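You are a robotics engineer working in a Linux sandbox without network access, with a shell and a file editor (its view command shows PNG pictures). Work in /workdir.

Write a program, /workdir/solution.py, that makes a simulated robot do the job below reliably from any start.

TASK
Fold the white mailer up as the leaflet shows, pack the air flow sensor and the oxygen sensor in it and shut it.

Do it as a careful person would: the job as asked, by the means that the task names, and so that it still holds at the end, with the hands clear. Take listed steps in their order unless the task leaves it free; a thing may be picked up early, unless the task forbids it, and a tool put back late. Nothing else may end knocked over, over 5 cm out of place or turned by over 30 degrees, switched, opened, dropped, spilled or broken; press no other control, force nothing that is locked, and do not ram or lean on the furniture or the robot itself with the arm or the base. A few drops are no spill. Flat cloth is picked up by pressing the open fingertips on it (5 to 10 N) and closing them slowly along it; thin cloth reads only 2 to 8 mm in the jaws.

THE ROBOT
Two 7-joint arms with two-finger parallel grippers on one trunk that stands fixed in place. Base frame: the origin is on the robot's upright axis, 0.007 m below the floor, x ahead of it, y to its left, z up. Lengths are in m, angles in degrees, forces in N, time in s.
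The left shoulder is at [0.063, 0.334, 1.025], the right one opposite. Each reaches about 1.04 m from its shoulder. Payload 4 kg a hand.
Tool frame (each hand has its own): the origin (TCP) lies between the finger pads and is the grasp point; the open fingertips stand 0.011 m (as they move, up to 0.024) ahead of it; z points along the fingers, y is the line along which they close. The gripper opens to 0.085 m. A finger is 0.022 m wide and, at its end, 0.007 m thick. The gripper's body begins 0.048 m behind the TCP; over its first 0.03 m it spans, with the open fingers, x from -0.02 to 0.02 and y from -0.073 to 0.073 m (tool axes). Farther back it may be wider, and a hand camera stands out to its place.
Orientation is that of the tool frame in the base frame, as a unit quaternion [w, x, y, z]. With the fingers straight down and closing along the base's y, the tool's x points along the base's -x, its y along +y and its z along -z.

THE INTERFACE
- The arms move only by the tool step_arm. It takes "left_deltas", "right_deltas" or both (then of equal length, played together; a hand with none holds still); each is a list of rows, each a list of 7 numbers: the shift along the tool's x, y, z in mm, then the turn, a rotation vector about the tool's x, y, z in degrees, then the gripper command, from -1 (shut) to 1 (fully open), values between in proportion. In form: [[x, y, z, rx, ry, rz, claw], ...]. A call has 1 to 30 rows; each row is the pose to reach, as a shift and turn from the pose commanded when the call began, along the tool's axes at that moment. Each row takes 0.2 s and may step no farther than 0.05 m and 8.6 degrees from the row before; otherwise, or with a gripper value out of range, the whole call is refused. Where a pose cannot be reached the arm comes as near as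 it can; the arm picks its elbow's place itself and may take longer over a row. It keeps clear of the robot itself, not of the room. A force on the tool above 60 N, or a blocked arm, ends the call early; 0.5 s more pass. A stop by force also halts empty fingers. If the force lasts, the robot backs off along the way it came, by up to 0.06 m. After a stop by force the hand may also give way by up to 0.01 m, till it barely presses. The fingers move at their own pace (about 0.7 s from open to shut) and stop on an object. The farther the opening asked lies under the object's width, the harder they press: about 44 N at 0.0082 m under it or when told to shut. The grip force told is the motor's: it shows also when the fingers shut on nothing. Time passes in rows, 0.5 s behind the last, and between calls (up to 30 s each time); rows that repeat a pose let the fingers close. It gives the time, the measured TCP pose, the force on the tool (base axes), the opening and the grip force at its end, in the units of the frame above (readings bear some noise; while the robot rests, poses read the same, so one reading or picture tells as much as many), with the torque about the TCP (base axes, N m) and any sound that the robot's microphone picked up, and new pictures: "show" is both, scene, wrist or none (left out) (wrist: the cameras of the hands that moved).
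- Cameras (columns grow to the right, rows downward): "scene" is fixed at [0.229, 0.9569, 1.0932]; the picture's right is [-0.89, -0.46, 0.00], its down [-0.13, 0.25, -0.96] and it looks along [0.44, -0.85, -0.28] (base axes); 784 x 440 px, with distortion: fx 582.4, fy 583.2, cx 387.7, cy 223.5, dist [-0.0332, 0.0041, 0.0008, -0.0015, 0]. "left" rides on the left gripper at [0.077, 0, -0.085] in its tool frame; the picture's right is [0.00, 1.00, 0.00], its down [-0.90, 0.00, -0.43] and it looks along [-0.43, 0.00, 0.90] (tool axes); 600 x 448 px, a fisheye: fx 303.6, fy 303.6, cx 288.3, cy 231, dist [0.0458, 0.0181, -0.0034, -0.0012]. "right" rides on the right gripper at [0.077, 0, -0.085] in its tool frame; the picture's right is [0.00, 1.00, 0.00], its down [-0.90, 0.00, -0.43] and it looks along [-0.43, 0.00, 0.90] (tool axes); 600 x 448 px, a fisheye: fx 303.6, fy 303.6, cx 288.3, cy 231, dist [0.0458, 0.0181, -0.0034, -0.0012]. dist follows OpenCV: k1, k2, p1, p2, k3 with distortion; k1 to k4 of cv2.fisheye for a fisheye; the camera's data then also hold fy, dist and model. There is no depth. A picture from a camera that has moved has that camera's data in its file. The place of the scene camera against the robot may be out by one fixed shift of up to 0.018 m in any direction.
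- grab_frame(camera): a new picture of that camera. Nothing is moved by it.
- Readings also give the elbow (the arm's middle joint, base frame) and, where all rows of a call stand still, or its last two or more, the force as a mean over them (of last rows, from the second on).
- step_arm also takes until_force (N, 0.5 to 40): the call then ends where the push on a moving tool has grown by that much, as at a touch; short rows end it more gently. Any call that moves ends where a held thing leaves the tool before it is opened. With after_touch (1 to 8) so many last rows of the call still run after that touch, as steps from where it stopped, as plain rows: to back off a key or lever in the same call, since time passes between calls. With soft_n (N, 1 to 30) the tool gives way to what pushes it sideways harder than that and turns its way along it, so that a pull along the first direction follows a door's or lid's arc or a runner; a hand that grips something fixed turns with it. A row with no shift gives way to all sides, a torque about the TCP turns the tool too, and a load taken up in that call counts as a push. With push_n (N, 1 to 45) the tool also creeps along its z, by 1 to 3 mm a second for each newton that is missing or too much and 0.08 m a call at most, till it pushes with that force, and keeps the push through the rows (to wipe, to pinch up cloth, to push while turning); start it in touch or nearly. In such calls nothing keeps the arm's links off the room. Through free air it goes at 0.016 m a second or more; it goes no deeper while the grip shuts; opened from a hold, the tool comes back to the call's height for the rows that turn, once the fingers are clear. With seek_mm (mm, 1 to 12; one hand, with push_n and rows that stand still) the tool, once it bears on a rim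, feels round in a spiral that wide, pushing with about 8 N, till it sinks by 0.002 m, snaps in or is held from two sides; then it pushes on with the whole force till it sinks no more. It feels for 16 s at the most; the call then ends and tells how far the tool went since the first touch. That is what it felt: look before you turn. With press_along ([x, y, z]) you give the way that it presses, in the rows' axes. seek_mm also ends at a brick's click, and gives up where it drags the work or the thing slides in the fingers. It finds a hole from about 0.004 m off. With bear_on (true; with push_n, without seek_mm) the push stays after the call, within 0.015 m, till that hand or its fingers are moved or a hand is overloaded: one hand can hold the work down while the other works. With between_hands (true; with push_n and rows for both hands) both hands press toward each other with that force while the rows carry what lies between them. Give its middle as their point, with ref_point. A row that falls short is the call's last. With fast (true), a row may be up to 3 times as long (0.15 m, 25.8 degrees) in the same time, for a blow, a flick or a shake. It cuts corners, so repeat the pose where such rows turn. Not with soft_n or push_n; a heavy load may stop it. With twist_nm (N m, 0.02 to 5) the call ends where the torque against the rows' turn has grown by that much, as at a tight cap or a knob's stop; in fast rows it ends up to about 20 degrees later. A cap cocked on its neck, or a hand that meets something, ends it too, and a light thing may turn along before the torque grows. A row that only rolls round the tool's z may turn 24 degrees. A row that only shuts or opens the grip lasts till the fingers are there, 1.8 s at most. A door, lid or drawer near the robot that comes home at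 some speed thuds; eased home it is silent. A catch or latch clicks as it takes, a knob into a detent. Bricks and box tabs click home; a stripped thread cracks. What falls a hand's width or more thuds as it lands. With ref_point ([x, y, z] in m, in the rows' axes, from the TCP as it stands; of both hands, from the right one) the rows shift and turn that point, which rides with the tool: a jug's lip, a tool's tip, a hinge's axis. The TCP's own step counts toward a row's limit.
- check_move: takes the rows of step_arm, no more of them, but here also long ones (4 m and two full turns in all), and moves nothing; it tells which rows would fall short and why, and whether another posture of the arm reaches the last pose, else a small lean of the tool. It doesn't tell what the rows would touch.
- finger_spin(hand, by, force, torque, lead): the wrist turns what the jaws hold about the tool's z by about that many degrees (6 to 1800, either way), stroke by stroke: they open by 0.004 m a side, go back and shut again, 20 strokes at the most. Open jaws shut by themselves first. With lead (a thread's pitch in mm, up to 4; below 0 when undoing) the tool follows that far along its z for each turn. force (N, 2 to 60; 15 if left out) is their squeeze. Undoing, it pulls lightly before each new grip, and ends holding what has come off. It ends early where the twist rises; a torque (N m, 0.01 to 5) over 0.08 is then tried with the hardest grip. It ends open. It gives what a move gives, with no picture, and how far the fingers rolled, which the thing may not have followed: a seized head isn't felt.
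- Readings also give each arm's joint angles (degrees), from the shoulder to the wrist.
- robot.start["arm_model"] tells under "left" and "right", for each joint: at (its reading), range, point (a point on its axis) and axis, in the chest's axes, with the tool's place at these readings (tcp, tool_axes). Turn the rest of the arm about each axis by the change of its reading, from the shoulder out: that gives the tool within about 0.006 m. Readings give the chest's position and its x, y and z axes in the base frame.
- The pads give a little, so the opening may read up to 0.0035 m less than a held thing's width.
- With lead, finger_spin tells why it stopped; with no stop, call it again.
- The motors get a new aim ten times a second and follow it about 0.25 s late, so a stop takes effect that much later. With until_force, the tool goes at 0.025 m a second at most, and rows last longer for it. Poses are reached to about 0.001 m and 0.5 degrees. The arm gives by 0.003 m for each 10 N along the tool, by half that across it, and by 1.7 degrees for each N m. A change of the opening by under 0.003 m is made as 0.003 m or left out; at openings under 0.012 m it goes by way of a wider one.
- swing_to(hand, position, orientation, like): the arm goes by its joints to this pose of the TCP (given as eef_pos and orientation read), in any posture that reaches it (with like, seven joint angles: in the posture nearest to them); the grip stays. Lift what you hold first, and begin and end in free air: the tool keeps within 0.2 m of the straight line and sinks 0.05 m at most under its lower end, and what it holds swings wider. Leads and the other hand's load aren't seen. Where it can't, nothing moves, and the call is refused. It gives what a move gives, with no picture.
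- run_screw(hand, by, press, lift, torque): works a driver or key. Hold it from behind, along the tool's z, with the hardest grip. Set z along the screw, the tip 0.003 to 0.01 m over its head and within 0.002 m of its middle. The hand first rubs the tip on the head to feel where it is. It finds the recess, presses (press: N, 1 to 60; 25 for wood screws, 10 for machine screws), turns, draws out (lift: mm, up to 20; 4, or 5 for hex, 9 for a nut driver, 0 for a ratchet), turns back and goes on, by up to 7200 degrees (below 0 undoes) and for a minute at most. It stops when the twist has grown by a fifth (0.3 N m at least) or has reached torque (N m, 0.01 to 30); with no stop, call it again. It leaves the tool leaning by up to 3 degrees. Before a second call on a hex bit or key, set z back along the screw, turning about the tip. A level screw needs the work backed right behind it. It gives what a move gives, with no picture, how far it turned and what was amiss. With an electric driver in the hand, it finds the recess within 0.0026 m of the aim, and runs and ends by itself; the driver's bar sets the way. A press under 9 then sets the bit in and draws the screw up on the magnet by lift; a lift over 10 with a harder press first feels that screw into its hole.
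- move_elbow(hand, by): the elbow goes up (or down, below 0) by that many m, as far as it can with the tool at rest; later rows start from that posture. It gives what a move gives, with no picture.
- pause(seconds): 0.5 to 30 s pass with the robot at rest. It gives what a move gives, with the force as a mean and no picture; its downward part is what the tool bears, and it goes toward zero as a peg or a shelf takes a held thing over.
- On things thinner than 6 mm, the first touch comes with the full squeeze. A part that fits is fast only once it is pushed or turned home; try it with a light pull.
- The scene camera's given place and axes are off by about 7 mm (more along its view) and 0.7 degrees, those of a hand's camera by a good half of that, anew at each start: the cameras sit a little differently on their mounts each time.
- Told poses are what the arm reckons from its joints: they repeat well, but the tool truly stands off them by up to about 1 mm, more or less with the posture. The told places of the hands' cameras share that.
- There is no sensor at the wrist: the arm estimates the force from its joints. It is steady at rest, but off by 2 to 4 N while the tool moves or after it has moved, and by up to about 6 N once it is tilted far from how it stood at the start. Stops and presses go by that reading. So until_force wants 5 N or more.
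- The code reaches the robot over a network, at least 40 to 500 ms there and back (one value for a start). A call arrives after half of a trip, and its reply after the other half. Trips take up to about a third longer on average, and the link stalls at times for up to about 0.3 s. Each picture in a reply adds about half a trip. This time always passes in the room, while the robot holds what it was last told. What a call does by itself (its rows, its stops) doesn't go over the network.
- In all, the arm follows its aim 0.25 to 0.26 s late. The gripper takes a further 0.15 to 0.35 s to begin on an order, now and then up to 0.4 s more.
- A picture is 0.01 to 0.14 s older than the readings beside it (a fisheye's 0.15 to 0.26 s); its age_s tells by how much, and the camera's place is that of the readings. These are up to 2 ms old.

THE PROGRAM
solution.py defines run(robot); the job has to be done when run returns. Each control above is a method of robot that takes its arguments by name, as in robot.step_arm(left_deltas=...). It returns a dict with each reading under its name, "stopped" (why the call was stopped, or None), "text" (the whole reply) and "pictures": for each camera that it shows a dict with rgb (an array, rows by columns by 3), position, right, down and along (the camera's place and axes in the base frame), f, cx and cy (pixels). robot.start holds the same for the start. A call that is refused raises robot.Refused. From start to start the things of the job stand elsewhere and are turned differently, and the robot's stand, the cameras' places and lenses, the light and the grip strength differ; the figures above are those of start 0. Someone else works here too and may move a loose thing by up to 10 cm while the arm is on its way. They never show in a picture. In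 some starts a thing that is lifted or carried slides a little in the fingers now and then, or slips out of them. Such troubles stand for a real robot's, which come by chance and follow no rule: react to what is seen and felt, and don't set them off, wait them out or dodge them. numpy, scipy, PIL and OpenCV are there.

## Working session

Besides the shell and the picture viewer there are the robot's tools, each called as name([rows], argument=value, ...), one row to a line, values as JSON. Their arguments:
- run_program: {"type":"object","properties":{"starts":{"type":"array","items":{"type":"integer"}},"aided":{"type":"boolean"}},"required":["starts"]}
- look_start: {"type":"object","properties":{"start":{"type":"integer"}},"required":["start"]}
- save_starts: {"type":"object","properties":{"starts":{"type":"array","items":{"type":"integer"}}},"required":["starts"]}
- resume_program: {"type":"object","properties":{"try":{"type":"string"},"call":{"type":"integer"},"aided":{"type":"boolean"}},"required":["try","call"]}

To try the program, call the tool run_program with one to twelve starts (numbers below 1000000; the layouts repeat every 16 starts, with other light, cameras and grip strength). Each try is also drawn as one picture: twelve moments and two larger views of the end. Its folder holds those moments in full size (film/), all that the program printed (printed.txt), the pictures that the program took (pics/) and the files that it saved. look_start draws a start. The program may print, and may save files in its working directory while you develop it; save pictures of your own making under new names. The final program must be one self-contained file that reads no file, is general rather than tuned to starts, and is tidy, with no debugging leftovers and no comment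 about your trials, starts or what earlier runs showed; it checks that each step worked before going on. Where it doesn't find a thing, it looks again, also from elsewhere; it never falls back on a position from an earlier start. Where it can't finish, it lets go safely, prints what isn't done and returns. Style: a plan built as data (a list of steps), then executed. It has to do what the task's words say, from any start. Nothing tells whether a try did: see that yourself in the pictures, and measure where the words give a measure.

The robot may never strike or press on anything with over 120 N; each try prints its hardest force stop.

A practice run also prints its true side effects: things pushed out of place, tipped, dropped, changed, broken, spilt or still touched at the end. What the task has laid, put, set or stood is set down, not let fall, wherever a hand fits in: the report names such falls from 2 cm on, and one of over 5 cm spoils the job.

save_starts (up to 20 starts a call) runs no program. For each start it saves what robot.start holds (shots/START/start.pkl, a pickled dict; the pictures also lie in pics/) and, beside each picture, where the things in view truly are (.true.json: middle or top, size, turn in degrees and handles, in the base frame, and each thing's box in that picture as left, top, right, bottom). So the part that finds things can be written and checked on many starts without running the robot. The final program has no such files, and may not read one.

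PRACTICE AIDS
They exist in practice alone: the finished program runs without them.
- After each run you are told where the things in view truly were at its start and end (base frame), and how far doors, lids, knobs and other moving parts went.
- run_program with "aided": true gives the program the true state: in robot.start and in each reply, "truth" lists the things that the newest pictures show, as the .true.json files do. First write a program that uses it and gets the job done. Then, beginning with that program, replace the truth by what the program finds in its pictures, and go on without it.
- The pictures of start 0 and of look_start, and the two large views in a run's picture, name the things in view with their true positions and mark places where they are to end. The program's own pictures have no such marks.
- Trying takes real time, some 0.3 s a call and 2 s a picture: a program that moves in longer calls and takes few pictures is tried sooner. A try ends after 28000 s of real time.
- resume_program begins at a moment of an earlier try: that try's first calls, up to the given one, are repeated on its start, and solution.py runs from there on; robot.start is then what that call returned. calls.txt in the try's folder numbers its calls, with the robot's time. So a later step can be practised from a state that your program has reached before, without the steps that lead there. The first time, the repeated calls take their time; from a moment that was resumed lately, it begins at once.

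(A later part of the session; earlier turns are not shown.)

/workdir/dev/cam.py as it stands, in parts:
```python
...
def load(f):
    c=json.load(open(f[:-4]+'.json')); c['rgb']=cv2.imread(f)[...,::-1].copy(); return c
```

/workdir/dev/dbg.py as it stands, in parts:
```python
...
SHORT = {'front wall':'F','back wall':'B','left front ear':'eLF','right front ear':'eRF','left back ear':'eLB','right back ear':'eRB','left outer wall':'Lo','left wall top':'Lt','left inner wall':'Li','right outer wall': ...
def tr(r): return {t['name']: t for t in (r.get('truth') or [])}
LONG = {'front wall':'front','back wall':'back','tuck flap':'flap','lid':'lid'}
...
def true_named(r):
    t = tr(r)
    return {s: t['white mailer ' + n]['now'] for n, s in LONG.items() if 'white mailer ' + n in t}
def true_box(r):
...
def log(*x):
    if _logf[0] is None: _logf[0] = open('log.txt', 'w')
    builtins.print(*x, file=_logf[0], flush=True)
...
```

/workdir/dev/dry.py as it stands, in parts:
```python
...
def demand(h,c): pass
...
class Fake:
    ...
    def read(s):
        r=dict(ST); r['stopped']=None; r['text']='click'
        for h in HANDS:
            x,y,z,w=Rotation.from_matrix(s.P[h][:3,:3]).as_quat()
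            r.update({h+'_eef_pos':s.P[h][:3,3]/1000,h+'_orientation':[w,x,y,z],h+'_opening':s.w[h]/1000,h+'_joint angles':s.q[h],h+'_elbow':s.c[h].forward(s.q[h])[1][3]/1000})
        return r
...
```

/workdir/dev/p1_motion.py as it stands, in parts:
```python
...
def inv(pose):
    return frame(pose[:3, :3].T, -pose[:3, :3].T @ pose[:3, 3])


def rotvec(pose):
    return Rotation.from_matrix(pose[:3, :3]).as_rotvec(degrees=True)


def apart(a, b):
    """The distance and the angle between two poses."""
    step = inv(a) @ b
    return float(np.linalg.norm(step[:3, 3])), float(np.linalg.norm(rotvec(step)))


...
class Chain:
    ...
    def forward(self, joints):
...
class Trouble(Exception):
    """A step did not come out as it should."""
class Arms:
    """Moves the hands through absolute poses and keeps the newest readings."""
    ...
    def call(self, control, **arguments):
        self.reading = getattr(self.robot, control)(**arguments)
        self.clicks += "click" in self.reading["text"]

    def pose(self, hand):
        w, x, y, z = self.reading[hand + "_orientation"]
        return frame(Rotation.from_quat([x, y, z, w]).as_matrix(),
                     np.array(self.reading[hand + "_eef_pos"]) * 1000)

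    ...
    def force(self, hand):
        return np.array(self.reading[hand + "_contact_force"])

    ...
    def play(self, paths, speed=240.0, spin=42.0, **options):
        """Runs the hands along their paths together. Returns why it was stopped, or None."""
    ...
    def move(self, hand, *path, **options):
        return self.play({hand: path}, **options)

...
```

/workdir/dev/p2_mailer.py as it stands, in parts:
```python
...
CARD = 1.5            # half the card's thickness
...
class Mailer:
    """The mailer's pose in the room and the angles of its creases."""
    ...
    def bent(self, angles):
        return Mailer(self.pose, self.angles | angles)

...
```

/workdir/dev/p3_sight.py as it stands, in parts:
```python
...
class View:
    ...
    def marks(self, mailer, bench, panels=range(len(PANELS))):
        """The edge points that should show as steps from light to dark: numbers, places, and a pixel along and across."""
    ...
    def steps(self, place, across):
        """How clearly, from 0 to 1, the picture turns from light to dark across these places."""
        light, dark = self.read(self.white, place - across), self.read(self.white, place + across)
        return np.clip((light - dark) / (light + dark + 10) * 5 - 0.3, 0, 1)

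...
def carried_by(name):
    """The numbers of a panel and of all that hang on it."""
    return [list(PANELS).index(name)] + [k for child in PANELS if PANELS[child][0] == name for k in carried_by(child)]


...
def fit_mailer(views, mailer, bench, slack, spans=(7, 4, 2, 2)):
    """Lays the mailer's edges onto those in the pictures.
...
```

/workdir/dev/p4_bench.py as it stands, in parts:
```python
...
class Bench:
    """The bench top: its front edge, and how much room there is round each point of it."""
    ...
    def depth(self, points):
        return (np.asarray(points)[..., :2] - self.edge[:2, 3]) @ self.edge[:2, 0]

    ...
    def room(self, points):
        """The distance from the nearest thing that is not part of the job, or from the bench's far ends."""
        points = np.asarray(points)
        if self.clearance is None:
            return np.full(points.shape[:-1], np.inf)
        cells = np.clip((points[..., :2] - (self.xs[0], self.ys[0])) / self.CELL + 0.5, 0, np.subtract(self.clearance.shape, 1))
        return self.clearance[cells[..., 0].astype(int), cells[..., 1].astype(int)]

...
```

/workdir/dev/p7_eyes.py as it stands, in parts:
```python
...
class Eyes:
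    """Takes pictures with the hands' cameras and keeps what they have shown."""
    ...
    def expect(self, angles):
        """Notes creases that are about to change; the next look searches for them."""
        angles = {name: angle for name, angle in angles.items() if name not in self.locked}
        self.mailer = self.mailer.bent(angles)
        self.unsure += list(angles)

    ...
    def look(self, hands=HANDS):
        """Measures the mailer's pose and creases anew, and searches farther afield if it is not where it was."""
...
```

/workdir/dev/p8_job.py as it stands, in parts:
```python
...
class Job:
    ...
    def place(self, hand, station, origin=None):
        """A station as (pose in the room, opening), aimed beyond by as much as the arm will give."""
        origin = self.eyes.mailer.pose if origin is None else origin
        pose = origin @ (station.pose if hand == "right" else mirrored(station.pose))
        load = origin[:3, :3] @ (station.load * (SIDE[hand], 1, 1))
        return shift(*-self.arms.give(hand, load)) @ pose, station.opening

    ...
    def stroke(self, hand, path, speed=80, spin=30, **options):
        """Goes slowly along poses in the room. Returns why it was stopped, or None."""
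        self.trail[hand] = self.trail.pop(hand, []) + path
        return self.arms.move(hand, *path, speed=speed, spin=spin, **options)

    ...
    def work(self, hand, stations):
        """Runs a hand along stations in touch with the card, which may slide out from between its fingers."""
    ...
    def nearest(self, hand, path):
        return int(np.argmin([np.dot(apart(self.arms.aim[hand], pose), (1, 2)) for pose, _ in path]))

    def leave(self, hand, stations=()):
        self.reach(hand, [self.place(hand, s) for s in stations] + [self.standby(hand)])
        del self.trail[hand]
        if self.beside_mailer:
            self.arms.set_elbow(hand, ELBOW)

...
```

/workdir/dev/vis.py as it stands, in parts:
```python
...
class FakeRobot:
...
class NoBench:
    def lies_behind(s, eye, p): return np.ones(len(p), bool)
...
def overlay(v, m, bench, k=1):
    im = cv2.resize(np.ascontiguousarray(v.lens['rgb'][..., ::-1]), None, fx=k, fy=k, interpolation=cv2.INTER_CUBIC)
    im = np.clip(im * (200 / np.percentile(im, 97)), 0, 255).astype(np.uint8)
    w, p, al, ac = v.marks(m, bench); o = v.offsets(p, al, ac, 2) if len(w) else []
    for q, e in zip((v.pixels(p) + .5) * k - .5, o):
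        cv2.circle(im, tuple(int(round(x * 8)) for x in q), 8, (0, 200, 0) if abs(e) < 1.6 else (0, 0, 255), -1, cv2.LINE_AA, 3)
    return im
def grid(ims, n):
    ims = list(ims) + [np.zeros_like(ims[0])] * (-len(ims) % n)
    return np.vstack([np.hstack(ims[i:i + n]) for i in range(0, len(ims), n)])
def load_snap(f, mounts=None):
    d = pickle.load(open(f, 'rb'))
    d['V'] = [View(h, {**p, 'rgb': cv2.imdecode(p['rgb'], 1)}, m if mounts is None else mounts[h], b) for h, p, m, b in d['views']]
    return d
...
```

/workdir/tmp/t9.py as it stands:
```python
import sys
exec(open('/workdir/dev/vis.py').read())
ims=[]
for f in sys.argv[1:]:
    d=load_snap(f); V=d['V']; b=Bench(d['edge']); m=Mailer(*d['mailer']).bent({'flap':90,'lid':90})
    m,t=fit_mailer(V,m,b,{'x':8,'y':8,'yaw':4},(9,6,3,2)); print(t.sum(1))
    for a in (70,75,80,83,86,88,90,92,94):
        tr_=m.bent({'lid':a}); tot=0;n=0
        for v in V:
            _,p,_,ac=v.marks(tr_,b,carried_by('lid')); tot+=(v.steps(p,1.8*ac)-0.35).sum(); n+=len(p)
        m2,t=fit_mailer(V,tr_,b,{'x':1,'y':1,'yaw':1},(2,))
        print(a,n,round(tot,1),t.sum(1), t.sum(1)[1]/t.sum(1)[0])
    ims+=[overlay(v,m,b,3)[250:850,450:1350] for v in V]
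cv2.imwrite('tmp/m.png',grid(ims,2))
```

```bash
cd /workdir && sed -i 's/\[200:800,550:1350\]/[250:850,450:1350]/' tmp/t9.py && OMP_NUM_THREADS=1 python3 tmp/t9.py runs/040_start0/v034.pkl runs/040_start7/v032.pkl
```

```text
[345. 211.]
70 91 24.2 [266. 161.] 0.6052631578947368
75 95 23.5 [242. 140.] 0.5785123966942148
80 105 23.9 [236. 137.] 0.5805084745762712
83 114 32.4 [247. 168.] 0.680161943319838
86 116 38.7 [255. 181.] 0.7098039215686275
88 118 47.4 [271. 225.] 0.8302583025830258
90 121 50.4 [345. 211.] 0.6115942028985507
92 82 49.4 [307. 226.] 0.7361563517915309
94 70 34.9 [298. 213.] 0.714765100671141
[377. 290.]
70 99 25.2 [276. 158.] 0.572463768115942
75 99 26.4 [246. 158.] 0.6422764227642277
80 110 30.4 [242. 173.] 0.7148760330578512
83 125 32.8 [260. 181.] 0.6961538461538461
86 135 46.2 [278. 197.] 0.7086330935251799
88 141 72.6 [299. 236.] 0.7892976588628763
90 146 68.4 [377. 290.] 0.7692307692307693
92 94 47.4 [327. 257.] 0.7859327217125383
94 68 35.7 [303. 243.] 0.801980198019802
```

View /workdir/tmp/m.png

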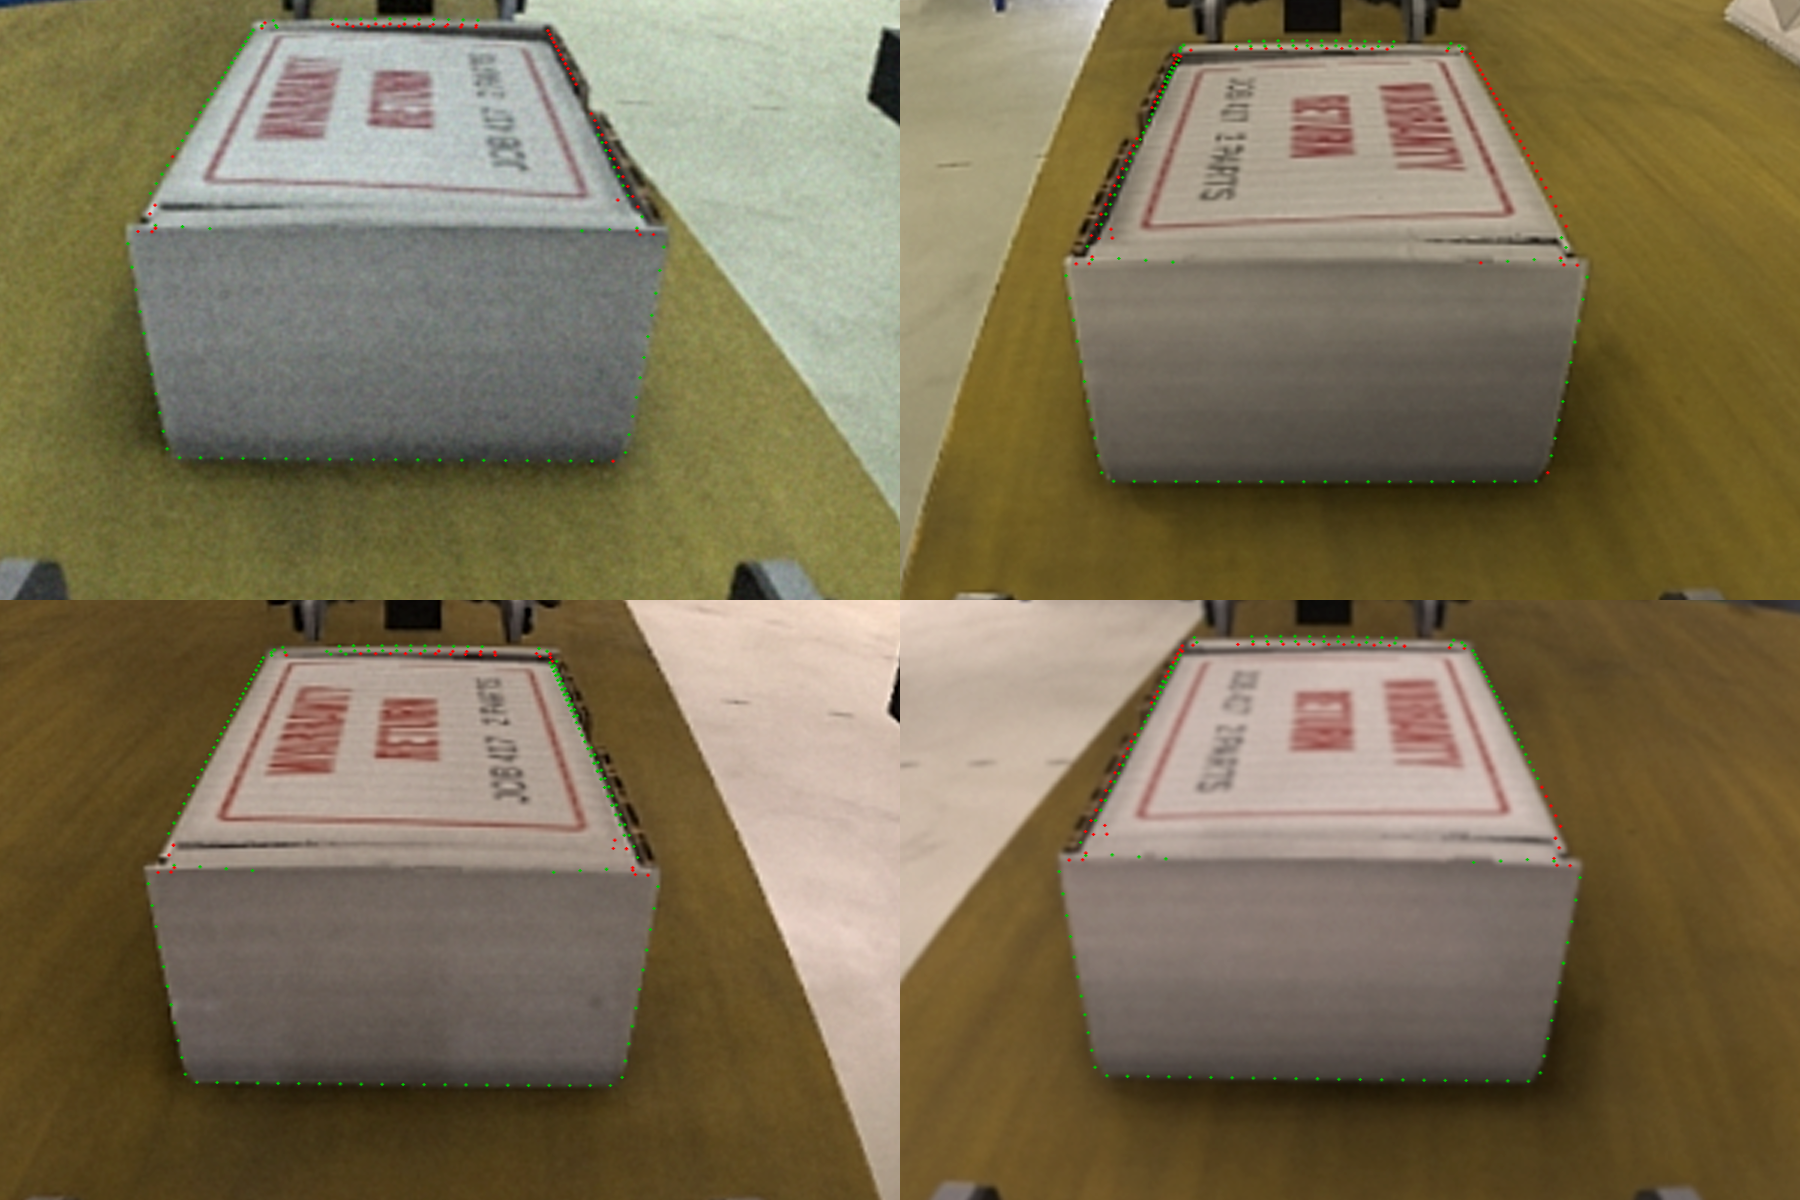

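```bash
cd /workdir && cat > tmp/t10.py <<'E'
import sys
exec(open('/workdir/dev/vis.py').read())
ims=[]
f,name,a0=sys.argv[1:4]
d=load_snap(f); V=d['V']; b=Bench(d['edge']); m=Mailer(*d['mailer'])
st=pickle.load(open(f.rsplit('/',1)[0]+'/state7.pkl','rb')); b.clearance=st['bench'][1].astype(float)
m,t=fit_mailer(V,m,b,{'x':8,'y':8,'yaw':4},(9,6,3,2)); print(t.sum(1))
for a in (10,20,24,28,40,50,60,70,74,76,78,80,82,84,90):
    tr_=m.bent({name:a}); o=[]
    for v in V:
        _,p,_,ac=v.marks(tr_,b,carried_by(name)); o+=[len(p),round(float((v.steps(p,1.8*ac)-0.35).sum()),1)]
    print(a,o)
for a in sys.argv[3:]: ims+=[overlay(v,m.bent({name:float(a)}),b,3)[100:900,500:1400] for v in V]
cv2.imwrite('tmp/m.png',cv2.resize(grid(ims,2),None,fx=.8,fy=.8,interpolation=cv2.INTER_AREA))
E
OMP_NUM_THREADS=1 python3 tmp/t10.py runs/040_start1/v018.pkl front 79 24
```

```text
[524. 477.]
10 [6, -2.1, 5, -1.8]
20 [6, -2.1, 5, -1.8]
24 [5, -1.8, 5, -1.8]
28 [6, -2.1, 6, -2.1]
40 [15, -5.2, 11, -3.8]
50 [37, -13.0, 32, -11.2]
60 [53, -18.5, 47, -16.5]
70 [59, -20.2, 49, -16.5]
74 [59, -19.9, 49, -14.1]
76 [59, -19.4, 48, -10.1]
78 [59, -14.4, 48, -10.4]
80 [60, -1.3, 49, -8.6]
82 [60, -17.1, 49, -15.4]
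84 [59, -19.1, 49, -15.5]
90 [57, -19.6, 53, -15.3]
```

View /workdir/tmp/m.png

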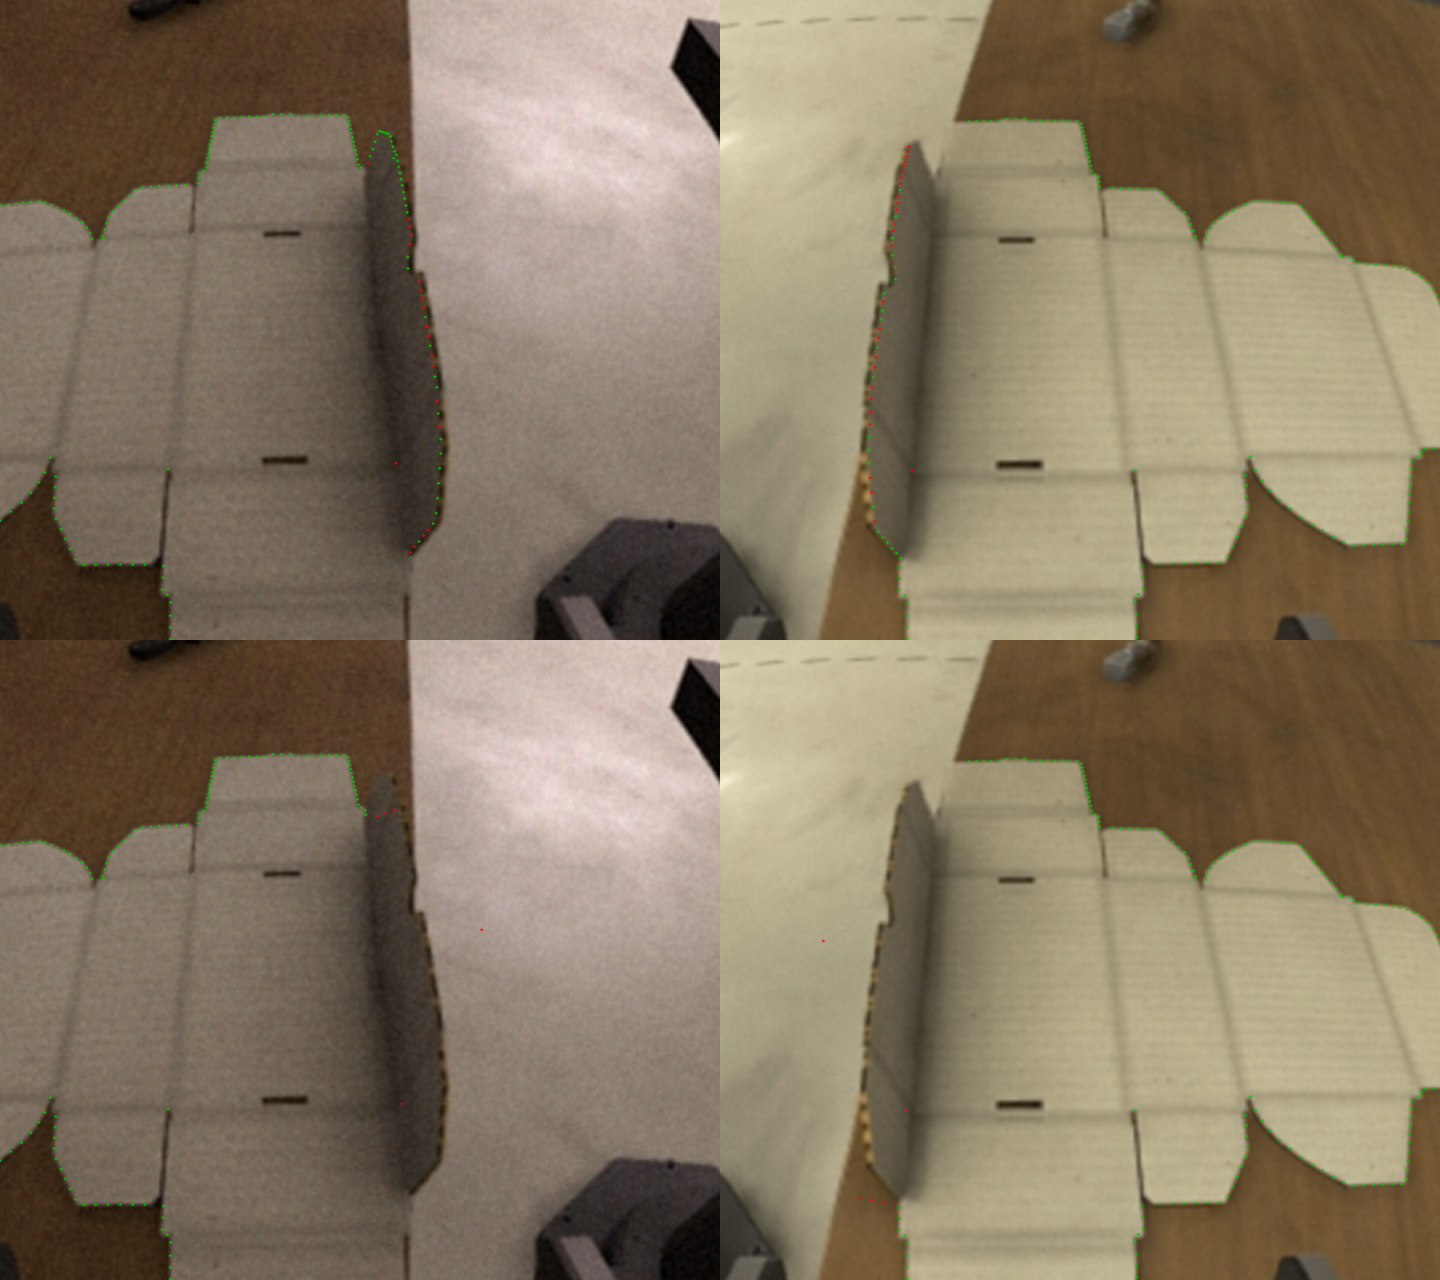

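```bash
cd /workdir && sed -n '/^STEP 3/,/^STEP 6/p' runs/040_start5/log.txt | cut -c1-200 | grep -v 'peek'; grep -E 'park|pick' runs/040_start5/joints.txt | head -9| cut -c1-110; echo; sed -n '/^STEP 5/,$p' runs/040_start3/log.txt | cut -c1-200 | head -3;  grep -E 'park|pick' runs/040_start3/joints.txt | tail -1; python3 - <<'E'
exec(open('/workdir/dev/vis.py').read())
st = pickle.load(open('/workdir/shots/3/start.pkl', 'rb')); a = Arms(FakeRobot(st)); c=a.chain['left']; np.set_printoptions(precision=0,suppress=True)
print(c.limits.tolist()); P,p,_=c.forward(np.array([0,20,0,80,0,0,0.])); print(np.linalg.norm(np.diff(np.vstack([p[[1,3,5]],P[:3,3]]),axis=0),axis=1))
for q4 in (0,10,20,30,40): P,p,_=c.forward(np.array([0,20,0,q4,0,0,0.])); print(q4,np.linalg.norm(p[5]-p[1]))
E
```

```text
STEP 3 find the sensors t=43.7
  sensors #3 oxy:0.66 air:0.81 air [ 585. -397.] -115 oxy [796.5 178.5] 177
STEP 4 move the oxygen sensor out of the way t=43.7
  sensors #4 air:0.48 oxy:0.69 oxy [796.5 178.5] 176 err [-1.6  1.4  0.7] -0
grip 17.9
    step_arm 67.6 left hand out of reach, approached as far as the arm can: row 9 (row 9: joint 7 at its end (1 is at the shoulder); short by 0.025 m and 5.0 degrees)
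    step_arm 76.2 left hand out of reach, approached as far as the arm can: row 23 (row 23: joint 4 at its end (1 is at the shoulder); short by 0.007 m and 0.0 degrees)
  look 441/442 #6 box [ 535.4 -100.   751.2] -40.7 err [ 0.6 -0.7  0.2] -0.0 
  sensors #7 air:0.46 oxy:0.66 oxy [796.5 178.5] 176 err [-0.5  0.5  0.7] 0
grip 17.5
    step_arm 100.0 left hand out of reach, approached as far as the arm can: row 9 (row 9: joint 7 at its end (1 is at the shoulder); short by 0.02 m and 4.0 degrees)
    step_arm 103.5 left hand out of reach, approached as far as the arm can: row 1 (row 1: joint 7 at its end (1 is at the shoulder); short by 0.018 m and 4.0 degrees)
  look 452/454 #9 box [ 535.4 -100.1  751.2] -40.7 err [ 0.7 -0.8  0.2] -0.0 
  sensors #10 air:0.00 oxy:0.00 
  sensors #11 air:0.50 oxy:0.73 oxy [713.5 351.5] 165 err [-1.1  2.3  0.7] 1
  sensors #12 air:0.48 oxy:0.77 oxy [711.5 353.5] 164 err [1.3 0.9 0.7] -0
grip 0.0
  look 455/457 #14 box [535.  -99.9 751.2] -40.7 err [ 0.3 -0.6  0.2] -0.0 
  sensors #15 air:0.00 oxy:0.52 oxy [771. 362.] 164 err [0.7 1.2 0.7] -0
  sensors #16 air:0.48 oxy:0.75 oxy [771.5 362. ] 164 err [0.2 1.1 0.7] -0
grip 17.9
STEP 5 move the air flow sensor out of the way t=175.3
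STEP 6 slide the blank to the bench's edge t=175.3
55.4 step park/pick/call L13 [11,76,-17,2,17,92,171] w85 f[0,-2,3]
60.0 step park/pick/call L3 [6,67,-17,36,17,68,167] w50 f[-1,-1,0]
62.1 step park/pick/call L2 [7,70,-17,35,17,66,167] w50 f[0,-1,1]
64.7 step park/pick/call L4 [7,70,-17,35,17,66,167] w18 f[0,0,2]
86.6 step park/pick/call L13 [11,78,-84,1,84,92,171] w85 f[0,0,0]
91.4 step park/pick/call L3 [-3,83,-88,36,87,86,150] w50 f[0,-1,1]
94.2 step park/pick/call L2 [-2,85,-88,36,89,84,150] w50 f[0,-1,4]
97.4 step park/pick/call L4 [-2,85,-88,36,89,84,150] w18 f[0,-1,5]
118.1 step park/pick/call L13 [11,76,15,1,-15,93,173] w85 f[-1,-2,1]

STEP 5 move the air flow sensor out of the way t=64.9
    step_arm 67.9 right hand out of reach, approached as far as the arm can: row 11 (row 11: joint 7 at its end (1 is at the shoulder); short by 0.009 m and 2.0 degrees)
  peek TROUBLE a hand was held up on its way (the right hand fell short) #5 t=69.0 L[ 1.2 -1.3 -1.9] R[ 0.5 -1.2  0.2] box [ 633.7 -245.1  746. ] 150.9 t0 
98.0 step park/pick/call R12 [-15,75,-72,7,66,98,175] w78 f[1,-1,2]
[[-175.0, 175.0], [-126.0, 126.0], [-175.0, 175.0], [2.0, 145.0], [-175.0, 175.0], [-117.0, 117.0], [-175.0, 175.0]]
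[421. 315. 310.]
0 735.1932973134292
10 732.4569928710006
20 724.2651981258288
30 710.6843604257708
40 691.8250665293822
```

```bash
cd /workdir && sed -n '/^STEP 13/,/^STEP 15/p' runs/040_start6/log.txt | cut -c1-190; awk '$1>515 && $1<566' runs/040_start6/joints.txt | awk '{printf "%s %s %s %s | ", $1,$4,$6,$7}'
```

```text
STEP 13 roll the left side over its ears t=402.7
  peek drawn #27 t=411.8 L[-3.  -2.1  2.8] R[ 2.2 -1.2 -0.4] box [548.7   1.4 746.7] -91.7 t0 F=90 eLF=83 eRF=83 eLB=88 eRB=80 lid=1 wL=1 wR=1
  look 341/397 #28 box [550.2  -0.3 746.1] -92.1 err [ 1.  -1.4 -0.6] -0.1 F=88 B=83 eLF=85(+3) eLB=86 eRF=90 eRB=90
  look 533/595 #29 box [550.2  -0.1 746.1] -92.0 err [ 1.2 -1.1 -0.9] -0.1 F=79? B=78? eLF=84(+2) eLB=86 eRF=84(+1) eRB=83(+2)
  peek drawn #29 t=438.3 L[-2.9 -3.2  9.2] R[-0.6  0.  -2. ] box [549.2   0.9 746.8] -92.0 t0 F=90 B=90 eLF=82 eRF=83 eLB=91 eRB=81 lid=1 wL=1 wR=1
  look 329/392 #30 box [550.7  -1.8 746.1] -92.8 err [ 0.7 -1.1 -0.6] -0.2 F=89 B=89 eLF=83(+3) eLB=86 eRF=90 eRB=90
    step_arm 497.5 heard: click
  peek rim #30 t=497.5 L[-0.8 -1.3 11.5] R[-0.1 -0.3  5. ] box [549.2   0.2 746.7] -92.4 t0 eLF=89 eRF=90 eLB=89 eRB=90 Lo=90 Lt=92 Li=87 wL=1 wR=1
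  look 383/482 #31 box [550.3  -0.3 746.1] -92.6 err [ 0.9 -0.7 -0.6] -0.0 F=90? B=90? eLF=90 eLB=90 Lo=90 Lt=90(-3) Li=90(+4) eRF=85(+2) eRB=84(+3)
STEP 14 roll the right side over its ears t=509.9
    step_arm 557.4 stopped in row 1 (right hand): the held thing left the tool; the commanded pose is now the measured one
  peek rim #31 t=567.9 L[ 0.1  3.1 -1.7] R[-0.6 -3.4 18. ] box [548.4  -0.8 746.9] -92.5 t0 eLF=90 eRF=90 eLB=90 eRB=90 Lo=90 Lt=93 Li=88 Ro=90 Rt=70 Ri=108 wL=1 wR=1
  peek TROUBLE the right tab did not click into its slot #32 t=579.0 L[-0.3  0.2  0.8] R[-0.4 -1.7 -1.8] box [548.6  -1.  746.9] -92.9 t0 eLF=89 eRF=90 eLB=89 eRB=90 Lo=90 Lt=91 Li=88 Ro=90 
  look 306/403 span150 #33 box [549.6  -2.  746.1] -92.9 err [ 1.  -1.  -0.8] 0.1 F=90? B=90? eLF=90 eLB=90 Lo=90 Lt=90(-1) Li=90(+2) eRF=84(-5) eRB=83(-6) Ro=88(-2) Rt=57(-13) Ri=59(-49)
    step_arm 636.3 heard: click
  peek rim #33 t=636.3 L[ 2.1  2.4 -1.9] R[-0.8 -1.4 13.8] box [548.   -2.1 746.8] -92.8 t0 eLF=90 eRF=90 eLB=90 eRB=90 Lo=90 Lt=91 Li=90 Ro=90 Rt=94 Ri=85 wL=1 wR=1
  look 307/396 #34 box [548.9  -3.8 746.1] -93.4 err [ 0.9 -0.8 -0.7] -0.1 F=90? B=90? eLF=90 eLB=90 Lo=90 Lt=90 Li=90 eRF=90 eRB=90 Ro=90 Rt=90(-4) Ri=90(+5)
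STEP 15 pack the oxygen sensor t=647.3
518.7 L6 w9 f[2,0,0] | 519.9 L2 w9 f[2,0,1] | 524.0 R14 w0 f[-1,-2,-2] | 525.2 R3 w0 f[0,-3,-2] | 526.1 L2 w9 f[0,0,0] | 526.9 R1 w0 f[0,-4,-2] | 528.0 R2 w0 f[0,-3,-3] | 529.0 R2 w0 f[0,-3,-2] | 530.2 R1 w12 f[-2,-4,-2] | 531.5 R1 w24 f[-2,-2,-3] | 532.8 R1 w36 f[-1,-2,-2] | 534.0 R1 w48 f[-1,-1,-2] | 535.3 R1 w61 f[-2,0,-2] | 536.6 R1 w73 f[-1,-2,-3] | 537.4 R1 w73 f[0,-3,-1] | 538.2 R1 w73 f[-1,-3,-1] | 538.9 R1 w73 f[1,-4,-1] | 539.7 R1 w73 f[1,-4,1] | 541.0 R1 w70 f[1,-2,0] | 542.2 R1 w67 f[0,-1,1] | 543.5 R1 w64 f[0,-2,0] | 544.8 R1 w61 f[0,-1,1] | 546.0 R1 w57 f[0,0,1] | 547.3 R1 w54 f[2,0,0] | 548.6 R1 w50 f[2,-1,0] | 549.8 R1 w44 f[1,0,-1] | 551.3 R2 w37 f[-1,2,-2] | 552.9 R2 w29 f[1,0,-1] | 554.1 R1 w25 f[1,1,0] | 554.9 R1 w19 f[0,0,2] | 556.3 R1 w12 f[0,0,3] | 557.4 R1 w9 f[1,0,0] | 558.2 R1 w9 f[2,0,0] | 559.7    | 561.4 R2 w10 f[2,-1,-1] | 
```

```bash
cd /workdir && cp -r dev tmp/dev_040 && cat > tmp/ed.py <<'E'
class Ed:
    def __init__(s,p):
        import glob; s.p=glob.glob(f'/workdir/dev/{p}*.py')[0]; s.s=open(s.p).read()
    def __enter__(s): return s
    def __call__(s,a,b):
        assert s.s.count(a)==1,(a,s.s.count(a)); s.s=s.s.replace(a,b)
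    def between(s,a,b,new):
        assert s.s.count(a)==1,(a,s.s.count(a)); i=s.s.index(a); j=s.s.index(b,i+1); s.s=s.s[:i]+new+s.s[j:]
    def __exit__(s,t,*a):
        if t is None: open(s.p,'w').write(s.s)
E
python3 - <<'E'
exec(open('/workdir/tmp/ed.py').read())
with Ed('p1') as r:
    r("from functools import partial\n","import re\nfrom functools import partial\n")
    r.between("    def play(self","    def move(self",'''    def play(self, paths, speed=240.0, spin=42.0, escapes=3, **options):
        """Runs the hands along their paths together. Returns why it was stopped, or None.

        The robot stops whenever card slides out from between the fingers; so many such escapes are passed over.
        """
        rows = self.rows(paths, speed, spin)
        for first in range(0, len(next(iter(rows.values()))), 30):
            deltas = {}
            for hand in rows:
                steps = [(inv(self.aim[hand]) @ pose, jaw) for pose, jaw in rows[hand][first:first + 30]]
                deltas[hand + "_deltas"] = [[*map(float, step[:3, 3]), *map(float, rotvec(step)),
                                             float(np.clip(jaw / 42.5 - 1, -1, 1))] for step, jaw in steps]
            self.call("step_arm", **deltas, **options)
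            stopped = self.reading["stopped"]
            for hand in rows:
                self.aim[hand], self.jaws[hand] = rows[hand][first:first + 30][-1]
                distance, angle = apart(self.aim[hand], self.pose(hand))
                load = np.linalg.norm(self.force(hand))
                if not stopped and (distance > 10 + 0.8 * load or angle > 4 + 0.1 * load):
                    stopped = f"the {hand} hand fell short"
            if stopped:
                self.aim |= {hand: self.pose(hand) for hand in rows}
                escape = re.search(r"row (\\d+).*left the tool", stopped)
                if escape and escapes:
                    rest = {hand: rows[hand][first + int(escape[1]) - 1:] for hand in rows}
                    return self.play(rest, speed, spin, escapes - 1, **options)
                return stopped
        return None

''')
    r('''speed=60)
            self.aim[hand] = self.pose(hand)
''','''speed=60)
            self.aim[hand] = self.pose(hand)
''')
with Ed('p3') as r:
    r('''        against_bench = np.isinf(dark) & bench.lies_behind(self.eye, place[which])
        wide_cut = (cut_shows & (np.abs(slant) * 2 * CARD > 1.3 * pixel[:, 0]))[which]
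        which = which[(here > 1 - 2 / distance[which]) & np.isfinite(light) & (wide_cut | against_bench)]
''','''        wood, floor = bench.backdrop(self.eye, place[which])
        wide_cut = (cut_shows & (np.abs(slant) * 2 * CARD > 1.3 * pixel[:, 0]))[which]
        which = which[(here > 1 - 2 / distance[which]) & (np.isfinite(light) | floor) & (wide_cut | np.isinf(dark) & wood)]
''')
with Ed('p4') as r:
    r('''    def lies_behind(self, eye, points):
''','''    def backdrop(self, eye, points):
        """Whether these points are seen against bare wood, and whether against the light floor of the room."""
''')
    r("return (self.depth(ground) > 3) & (self.room(ground) > 0)","return (self.depth(ground) > 3) & (self.room(ground) > 0), self.depth(ground) < -3")
E
grep -h 'left the' runs/04*/log.txt runs/03*/log.txt | sed 's/step_arm [0-9.]* //; s/row [0-9]*/row N/' | sort | uniq -c | cut -c1-170
OMP_NUM_THREADS=1 python3 tmp/t10.py runs/040_start1/v018.pkl front 80
```

```text
     32     stopped in row N (left hand): the held thing left the tool; the commanded pose is now the measured one
     11     stopped in row N (right hand): the held thing left the tool; the commanded pose is now the measured one
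      1   peek TROUBLE a hand was held up on its way (stopped in row N (left hand): the held thing left the tool; the commanded pose is now the measured one) #20 t=298.1 
      1 240 36 36.4 [90, 99, 48] [48.3 13.8 84.5  9.9] [ 1.4 -0.4  0.9] [-0.7  0.6  0.2] stopped in row N (right hand): the held thing left the tool; the commanded pose i
      1 FAILED demand:1111 <work:1160 <roll_side:1497 <attempt:1616 ("left the" in stopped, stopped)\n    ~~~~~~^^^^^^^^^^^^^^^^^^^^^^^^^^^^^^^^\n  File "solution.py", li
[600. 549.]
10 [7, -2.4, 6, -2.1]
20 [7, -2.4, 6, -2.1]
24 [6, -2.1, 6, -2.1]
28 [8, -2.8, 8, -2.8]
40 [22, -7.7, 18, -6.3]
50 [68, -23.8, 58, -20.3]
60 [97, -33.8, 86, -29.3]
70 [106, -29.9, 90, -28.5]
74 [103, -23.4, 89, -25.5]
76 [101, -14.1, 88, -2.5]
78 [98, 9.4, 87, 13.8]
80 [95, 21.2, 86, 10.2]
82 [89, -17.7, 85, -25.1]
84 [87, -23.8, 83, -26.8]
90 [76, -24.6, 79, -24.3]
```

View /workdir/tmp/m.png

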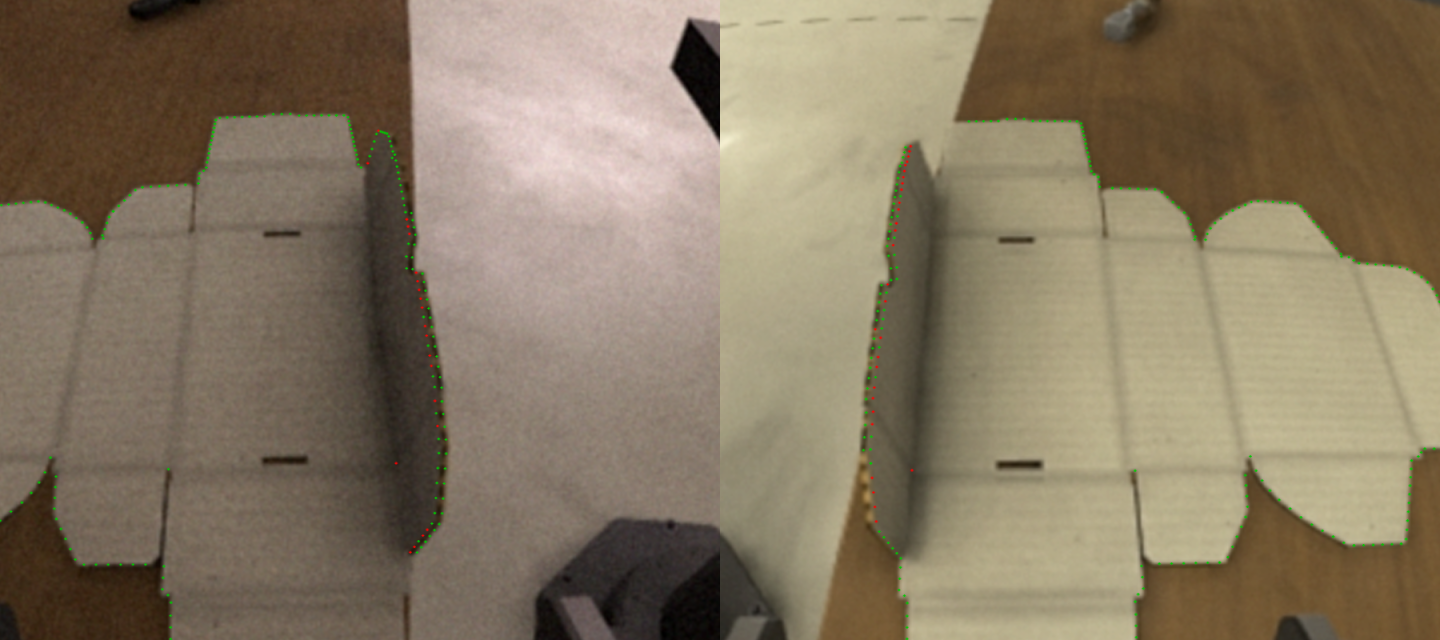

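```bash
cd /workdir && python3 - <<'E'
exec(open('/workdir/tmp/ed.py').read())
with Ed('p8') as r:
    r.between("    def work(self","    def leave(self",'''    def work(self, hand, stations):
        """Runs a hand along stations in touch with the card."""
        stopped = self.stroke(hand, [self.place(hand, s) for s in stations])
        demand(not stopped, stopped)

''')
    r('''            self.arms.move(hand, *trail[self.nearest(hand, trail)::-1], speed=100, spin=35)''',
      '''            nearest = np.argmin([np.dot(apart(self.arms.aim[hand], pose), (1, 2)) for pose, _ in trail])
            self.arms.move(hand, *trail[nearest::-1], speed=100, spin=35)''')
    r("demand(-8 < error < 3,","demand(abs(error) < 9,")
    r("        log('hold', error)\n","")
    r('''        self.eyes.expect({"lid": 90, "flap": 90})
''','''        self.eyes.mailer = self.eyes.mailer.bent({"flap": 88})
        self.eyes.expect({"lid": 92})
''')
    r('''        demand(self.angle("lid") > 85 and self.angle("flap") > 78, "the lid is not shut")''',
'''        if self.angle("lid") < 84:
            self.eyes.expect({"flap": 70})
            raise Trouble("the lid is not shut")''')
with Ed('p7') as r:
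    r("if best[0] < 0.6:","if best[0] < 0.55:")
E
cat > tmp/t11.py <<'E'
"""offline replay of looks: t11.py RUNGLOB [steps]"""
import sys,re
exec(open('/workdir/dev/vis.py').read()); exec(open('/workdir/dev/dbg.py').read())
from multiprocessing import Pool
SH = {v: SHORT[k] for k, v in LONG.items()}
def sa(views, mailer, bench, name):
    A=np.arange(-10,125,1.5); S=[]
    for a in A:
        t=mailer.bent({name:a}); s=-abs(a-mailer.angles[name])/30
        for v in views:
            _,p,_,ac=v.marks(t,bench,carried_by(name)); s+=(v.steps(p,1.8*ac)-0.35).sum()
        S.append(s)
    S=np.array(S); k=S.argmax(); far=np.abs(A-A[k])>8; k2=np.where(far,S,-999).argmax()
    M.append((name,A[k],S[k],A[k2],S[k2])); return mailer.bent({name:A[k]})
search_angle=sa
def one(f):
    global M; M=[]
    d=load_snap(f); e=Eyes(None); e.bench=Bench(d['edge']); e.bench.clearance=pickle.load(open(sorted(glob.glob(f.rsplit('/',1)[0]+'/state*.pkl'))[-1],'rb'))['bench'][1].astype(float)
    e.mailer=Mailer(*d['mailer']); e.unsure=d['unsure']; e.locked=d['locked']; e.snap=lambda h:d['V']
    try: e.look()
    except Trouble: return f"{f[5:]} s{d['step']} FAIL"
    T=true_named(d['truth']); err={SH[k]:round(v-T[k]) for k,v in e.mailer.angles.items() if k in T and k not in e.locked and abs(v-T[k])>3.4}
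    q=e.last[1].sum()/e.last[0].sum(); weak=[f"{SH[n]} {a:.0f}:{s:.0f} vs {b:.0f}:{t:.0f}" for n,a,s,b,t in M if s-t<8]
    pe=np.abs((e.mailer.pose-true_box(d['truth']))[:2,3]).max() if 'white mailer' in tr(d['truth']) else 0
    if err or weak or q<0.72 or pe>2.2: return f"{f[5:]} s{d['step']} q{q:.2f} pe{pe:.1f} {err} {weak}"
F=[]
for r in sorted(glob.glob('runs/'+sys.argv[1])):
    for l in open(r+'/log.txt'):
        if l.startswith('STEP'): st=int(l.split()[1])
        if l.startswith('  look') and (st in map(int,sys.argv[2:]) if sys.argv[2:] else st>=8): F.append(f"{r}/v{int(re.search(r'#([0-9]+)',l)[1]):03d}.pkl")
with Pool(2) as p:
    for o in p.imap(one,F):
        if o: print(o,flush=True)
print(len(F))
E
OMP_NUM_THREADS=1 timeout 570 python3 tmp/t11.py '040*'
```

```text
040_start0/v022.pkl s12 q0.94 pe1.2 {} ['eLF 86:9 vs 98:2']
040_start0/v034.pkl s20 q0.76 pe1.3 {} ['tuck 70:1 vs 60:1', 'tuck 70:1 vs 60:1', 'tuck 70:1 vs 60:1']
040_start0/v036.pkl s20 q0.71 pe1.1 {} []
040_start0/v037.pkl s20 q0.80 pe1.4 {} ['tuck 74:5 vs 90:-0']
040_start0/v040.pkl s20 q0.83 pe1.2 {} ['tuck 72:3 vs 90:-0']
040_start0/v043.pkl s20 q0.83 pe1.0 {} ['tuck 71:6 vs 90:-0']
040_start1/v027.pkl s9 q0.85 pe1.2 {'F': 4, 'eLF': 4} []
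040_start1/v028.pkl s9 q0.96 pe1.3 {'B': -5, 'eLF': -6} []
040_start1/v030.pkl s9 q0.72 pe1.1 {'F': 18, 'eLF': -4, 'eRF': -6, 'Ro': 4} []
040_start1/v031.pkl s9 q0.91 pe1.2 {'B': -5, 'eLF': -4} []
040_start1/v033.pkl s9 q0.80 pe1.5 {'F': 4, 'eLF': 4} []
040_start1/v034.pkl s9 q0.96 pe1.7 {'F': 4, 'B': -5, 'eLF': 4} []
040_start1/v038.pkl s11 q0.88 pe0.8 {} ['eRF 86:6 vs 95:-2']
040_start1/v055.pkl s20 q0.82 pe1.3 {} ['lid 88:46 vs 114:39', 'tuck 77:2 vs 86:2']
040_start2/v016.pkl s11 q0.96 pe0.9 {} ['eRB 86:5 vs 96:1']
040_start2/v017.pkl s11 q0.93 pe1.1 {} ['eRF 84:6 vs 94:2']
040_start2/v020.pkl s12 q0.91 pe0.8 {} ['eLF 88:4 vs 96:-0']
040_start2/v030.pkl s18 q0.77 pe0.5 {'wR': 5} ['wR 102:11 vs 94:6']
040_start2/v031.pkl s19 q0.73 pe0.8 {'wL': 4, 'wR': 5} []
040_start2/v032.pkl s20 q0.62 pe0.2 {'wL': 4, 'wR': 5} ['tuck 59:3 vs 90:-0', 'tuck 59:3 vs 90:-0', 'tuck 59:3 vs 90:-0']
040_start2/v034.pkl s20 q0.81 pe0.2 {'wL': 4, 'wR': 5} []
040_start2/v035.pkl s20 q0.65 pe1.6 {'wL': 4, 'wR': 5} ['tuck 66:7 vs 90:-0', 'tuck 66:7 vs 90:-0', 'tuck 66:7 vs 90:-0']
040_start2/v037.pkl s20 q0.68 pe0.3 {'wL': 4, 'wR': 5} []
040_start2/v038.pkl s20 q0.66 pe1.4 {'wL': 4, 'wR': 5} ['tuck 65:5 vs 90:-0', 'tuck 65:5 vs 90:-0', 'tuck 65:5 vs 90:-0']
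040_start2/v040.pkl s20 q0.65 pe0.4 {'wL': 4, 'wR': 5} []
040_start2/v041.pkl s20 q0.68 pe1.2 {'wL': 4, 'wR': 5} ['tuck 68:6 vs 90:-0', 'tuck 68:6 vs 90:-0', 'tuck 68:6 vs 90:-0']
040_start4/v017.pkl s11 q0.95 pe0.7 {} ['eRB 84:9 vs 96:1']
040_start4/v021.pkl s12 q0.92 pe0.3 {} ['eLF 86:3 vs 95:-3']
040_start4/v024.pkl s13 q0.88 pe1.0 {'eRB': 4} []
040_start4/v032.pkl s19 q0.82 pe0.6 {'wR': 3} []
040_start4/v033.pkl s20 q0.88 pe0.0 {'wR': 3} ['tuck 77:2 vs 86:1']
040_start5/v028.pkl s11 q0.94 pe0.2 {} ['eRB 86:5 vs 95:1']
040_start5/v029.pkl s11 q0.94 pe0.3 {} ['eRF 88:5 vs 96:1']
040_start5/v032.pkl s12 q0.94 pe0.6 {} ['eLF 86:7 vs 98:-0']
040_start5/v034.pkl s13 q0.87 pe0.0 {'eRF': 3} []
040_start5/v043.pkl s19 q0.83 pe0.5 {'wR': 4} []
040_start5/v044.pkl s20 q0.74 pe0.2 {'wR': 4} ['tuck 58:2 vs 70:1', 'tuck 58:2 vs 70:1', 'tuck 58:2 vs 70:1']
040_start5/v046.pkl s20 q0.81 pe0.3 {'wR': 4} []
040_start5/v047.pkl s20 q0.79 pe0.3 {'wR': 4} ['tuck 68:5 vs 90:-0']
040_start5/v049.pkl s20 q0.68 pe0.3 {'wR': 4} []
040_start5/v050.pkl s20 q0.77 pe0.2 {'wR': 4} []
040_start5/v052.pkl s20 q0.66 pe0.4 {'wR': 4} []
040_start5/v053.pkl s20 q0.74 pe0.5 {'wR': 4} ['tuck 90:-0 vs 82:-0', 'tuck 80:8 vs 90:-0', 'tuck 80:8 vs 90:-0']
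040_start6/v011.pkl s8 q0.74 pe1.3 {} ['F 100:-1 vs 80:-4', 'F 100:-1 vs 80:-4', 'F 100:-1 vs 80:-4']
040_start6/v014.pkl s9 q0.76 pe0.9 {'F': 26} []
040_start6/v015.pkl s9 q0.97 pe1.4 {'F': -6} []
040_start6/v017.pkl s9 q0.89 pe0.9 {'F': 4} []
040_start6/v018.pkl s9 q0.95 pe0.7 {'B': -4} []
040_start6/v023.pkl s11 q0.89 pe0.8 {} ['eRF 83:-1 vs 6:-7']
040_start6/v026.pkl s12 q0.93 pe1.6 {} ['eLF 88:8 vs 100:1']
040_start6/v033.pkl s14 q0.76 pe1.0 {'eRF': -5, 'eRB': -6, 'Rt': -13, 'Ri': -49} ['Ri 59:11 vs 70:11', 'Rt 58:25 vs 66:22', 'Ri 71:14 vs 59:12', 'Rt 58:25 vs 66:22', 'Ri 71:14 vs 59:12']
040_start6/v040.pkl s18 q0.74 pe2.0 {'wR': 6} ['wR 101:8 vs 110:2', 'wR 101:8 vs 110:2', 'wR 101:8 vs 110:2']
040_start6/v041.pkl s19 q0.74 pe1.6 {'wL': 4, 'wR': 6} ['wL 102:17 vs 94:9', 'wL 102:17 vs 94:9', 'wL 102:17 vs 94:9']
040_start6/v042.pkl s20 q0.74 pe1.1 {'wL': 6, 'wR': 6} ['tuck 59:7 vs 90:-0', 'tuck 59:7 vs 90:-0', 'tuck 59:7 vs 90:-0']
040_start6/v044.pkl s20 q0.78 pe1.2 {'wL': 6, 'wR': 6} []
040_start6/v045.pkl s20 q0.73 pe1.2 {'wL': 6, 'wR': 6} ['tuck 64:3 vs 90:-0', 'tuck 64:3 vs 90:-0', 'tuck 64:3 vs 90:-0']
040_start6/v047.pkl s20 q0.84 pe1.5 {'wL': 6, 'wR': 6} []
040_start6/v048.pkl s20 q0.74 pe1.3 {'wL': 6, 'wR': 6} ['tuck 65:5 vs 90:-0', 'tuck 65:5 vs 90:-0', 'tuck 65:5 vs 90:-0']
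040_start6/v050.pkl s20 q0.72 pe1.4 {'wL': 6, 'wR': 6} []
040_start6/v051.pkl s20 q0.74 pe1.3 {'wL': 6, 'wR': 6} ['tuck 66:2 vs 90:-0', 'tuck 66:2 vs 90:-0', 'tuck 66:2 vs 90:-0']
040_start7/v016.pkl s11 q0.94 pe0.4 {} ['eRB 86:7 vs 95:2']
040_start7/v017.pkl s11 q0.93 pe0.2 {} ['eRF 84:6 vs 94:1']
040_start7/v020.pkl s12 q0.96 pe0.3 {} ['eLF 88:10 vs 96:2']
040_start7/v030.pkl s18 q0.85 pe0.4 {} ['wR 101:20 vs 92:14']
040_start7/v032.pkl s20 q0.78 pe0.6 {} ['tuck 62:12 vs 124:12']
040_start7/v034.pkl s20 q0.71 pe0.2 {} []
182
```

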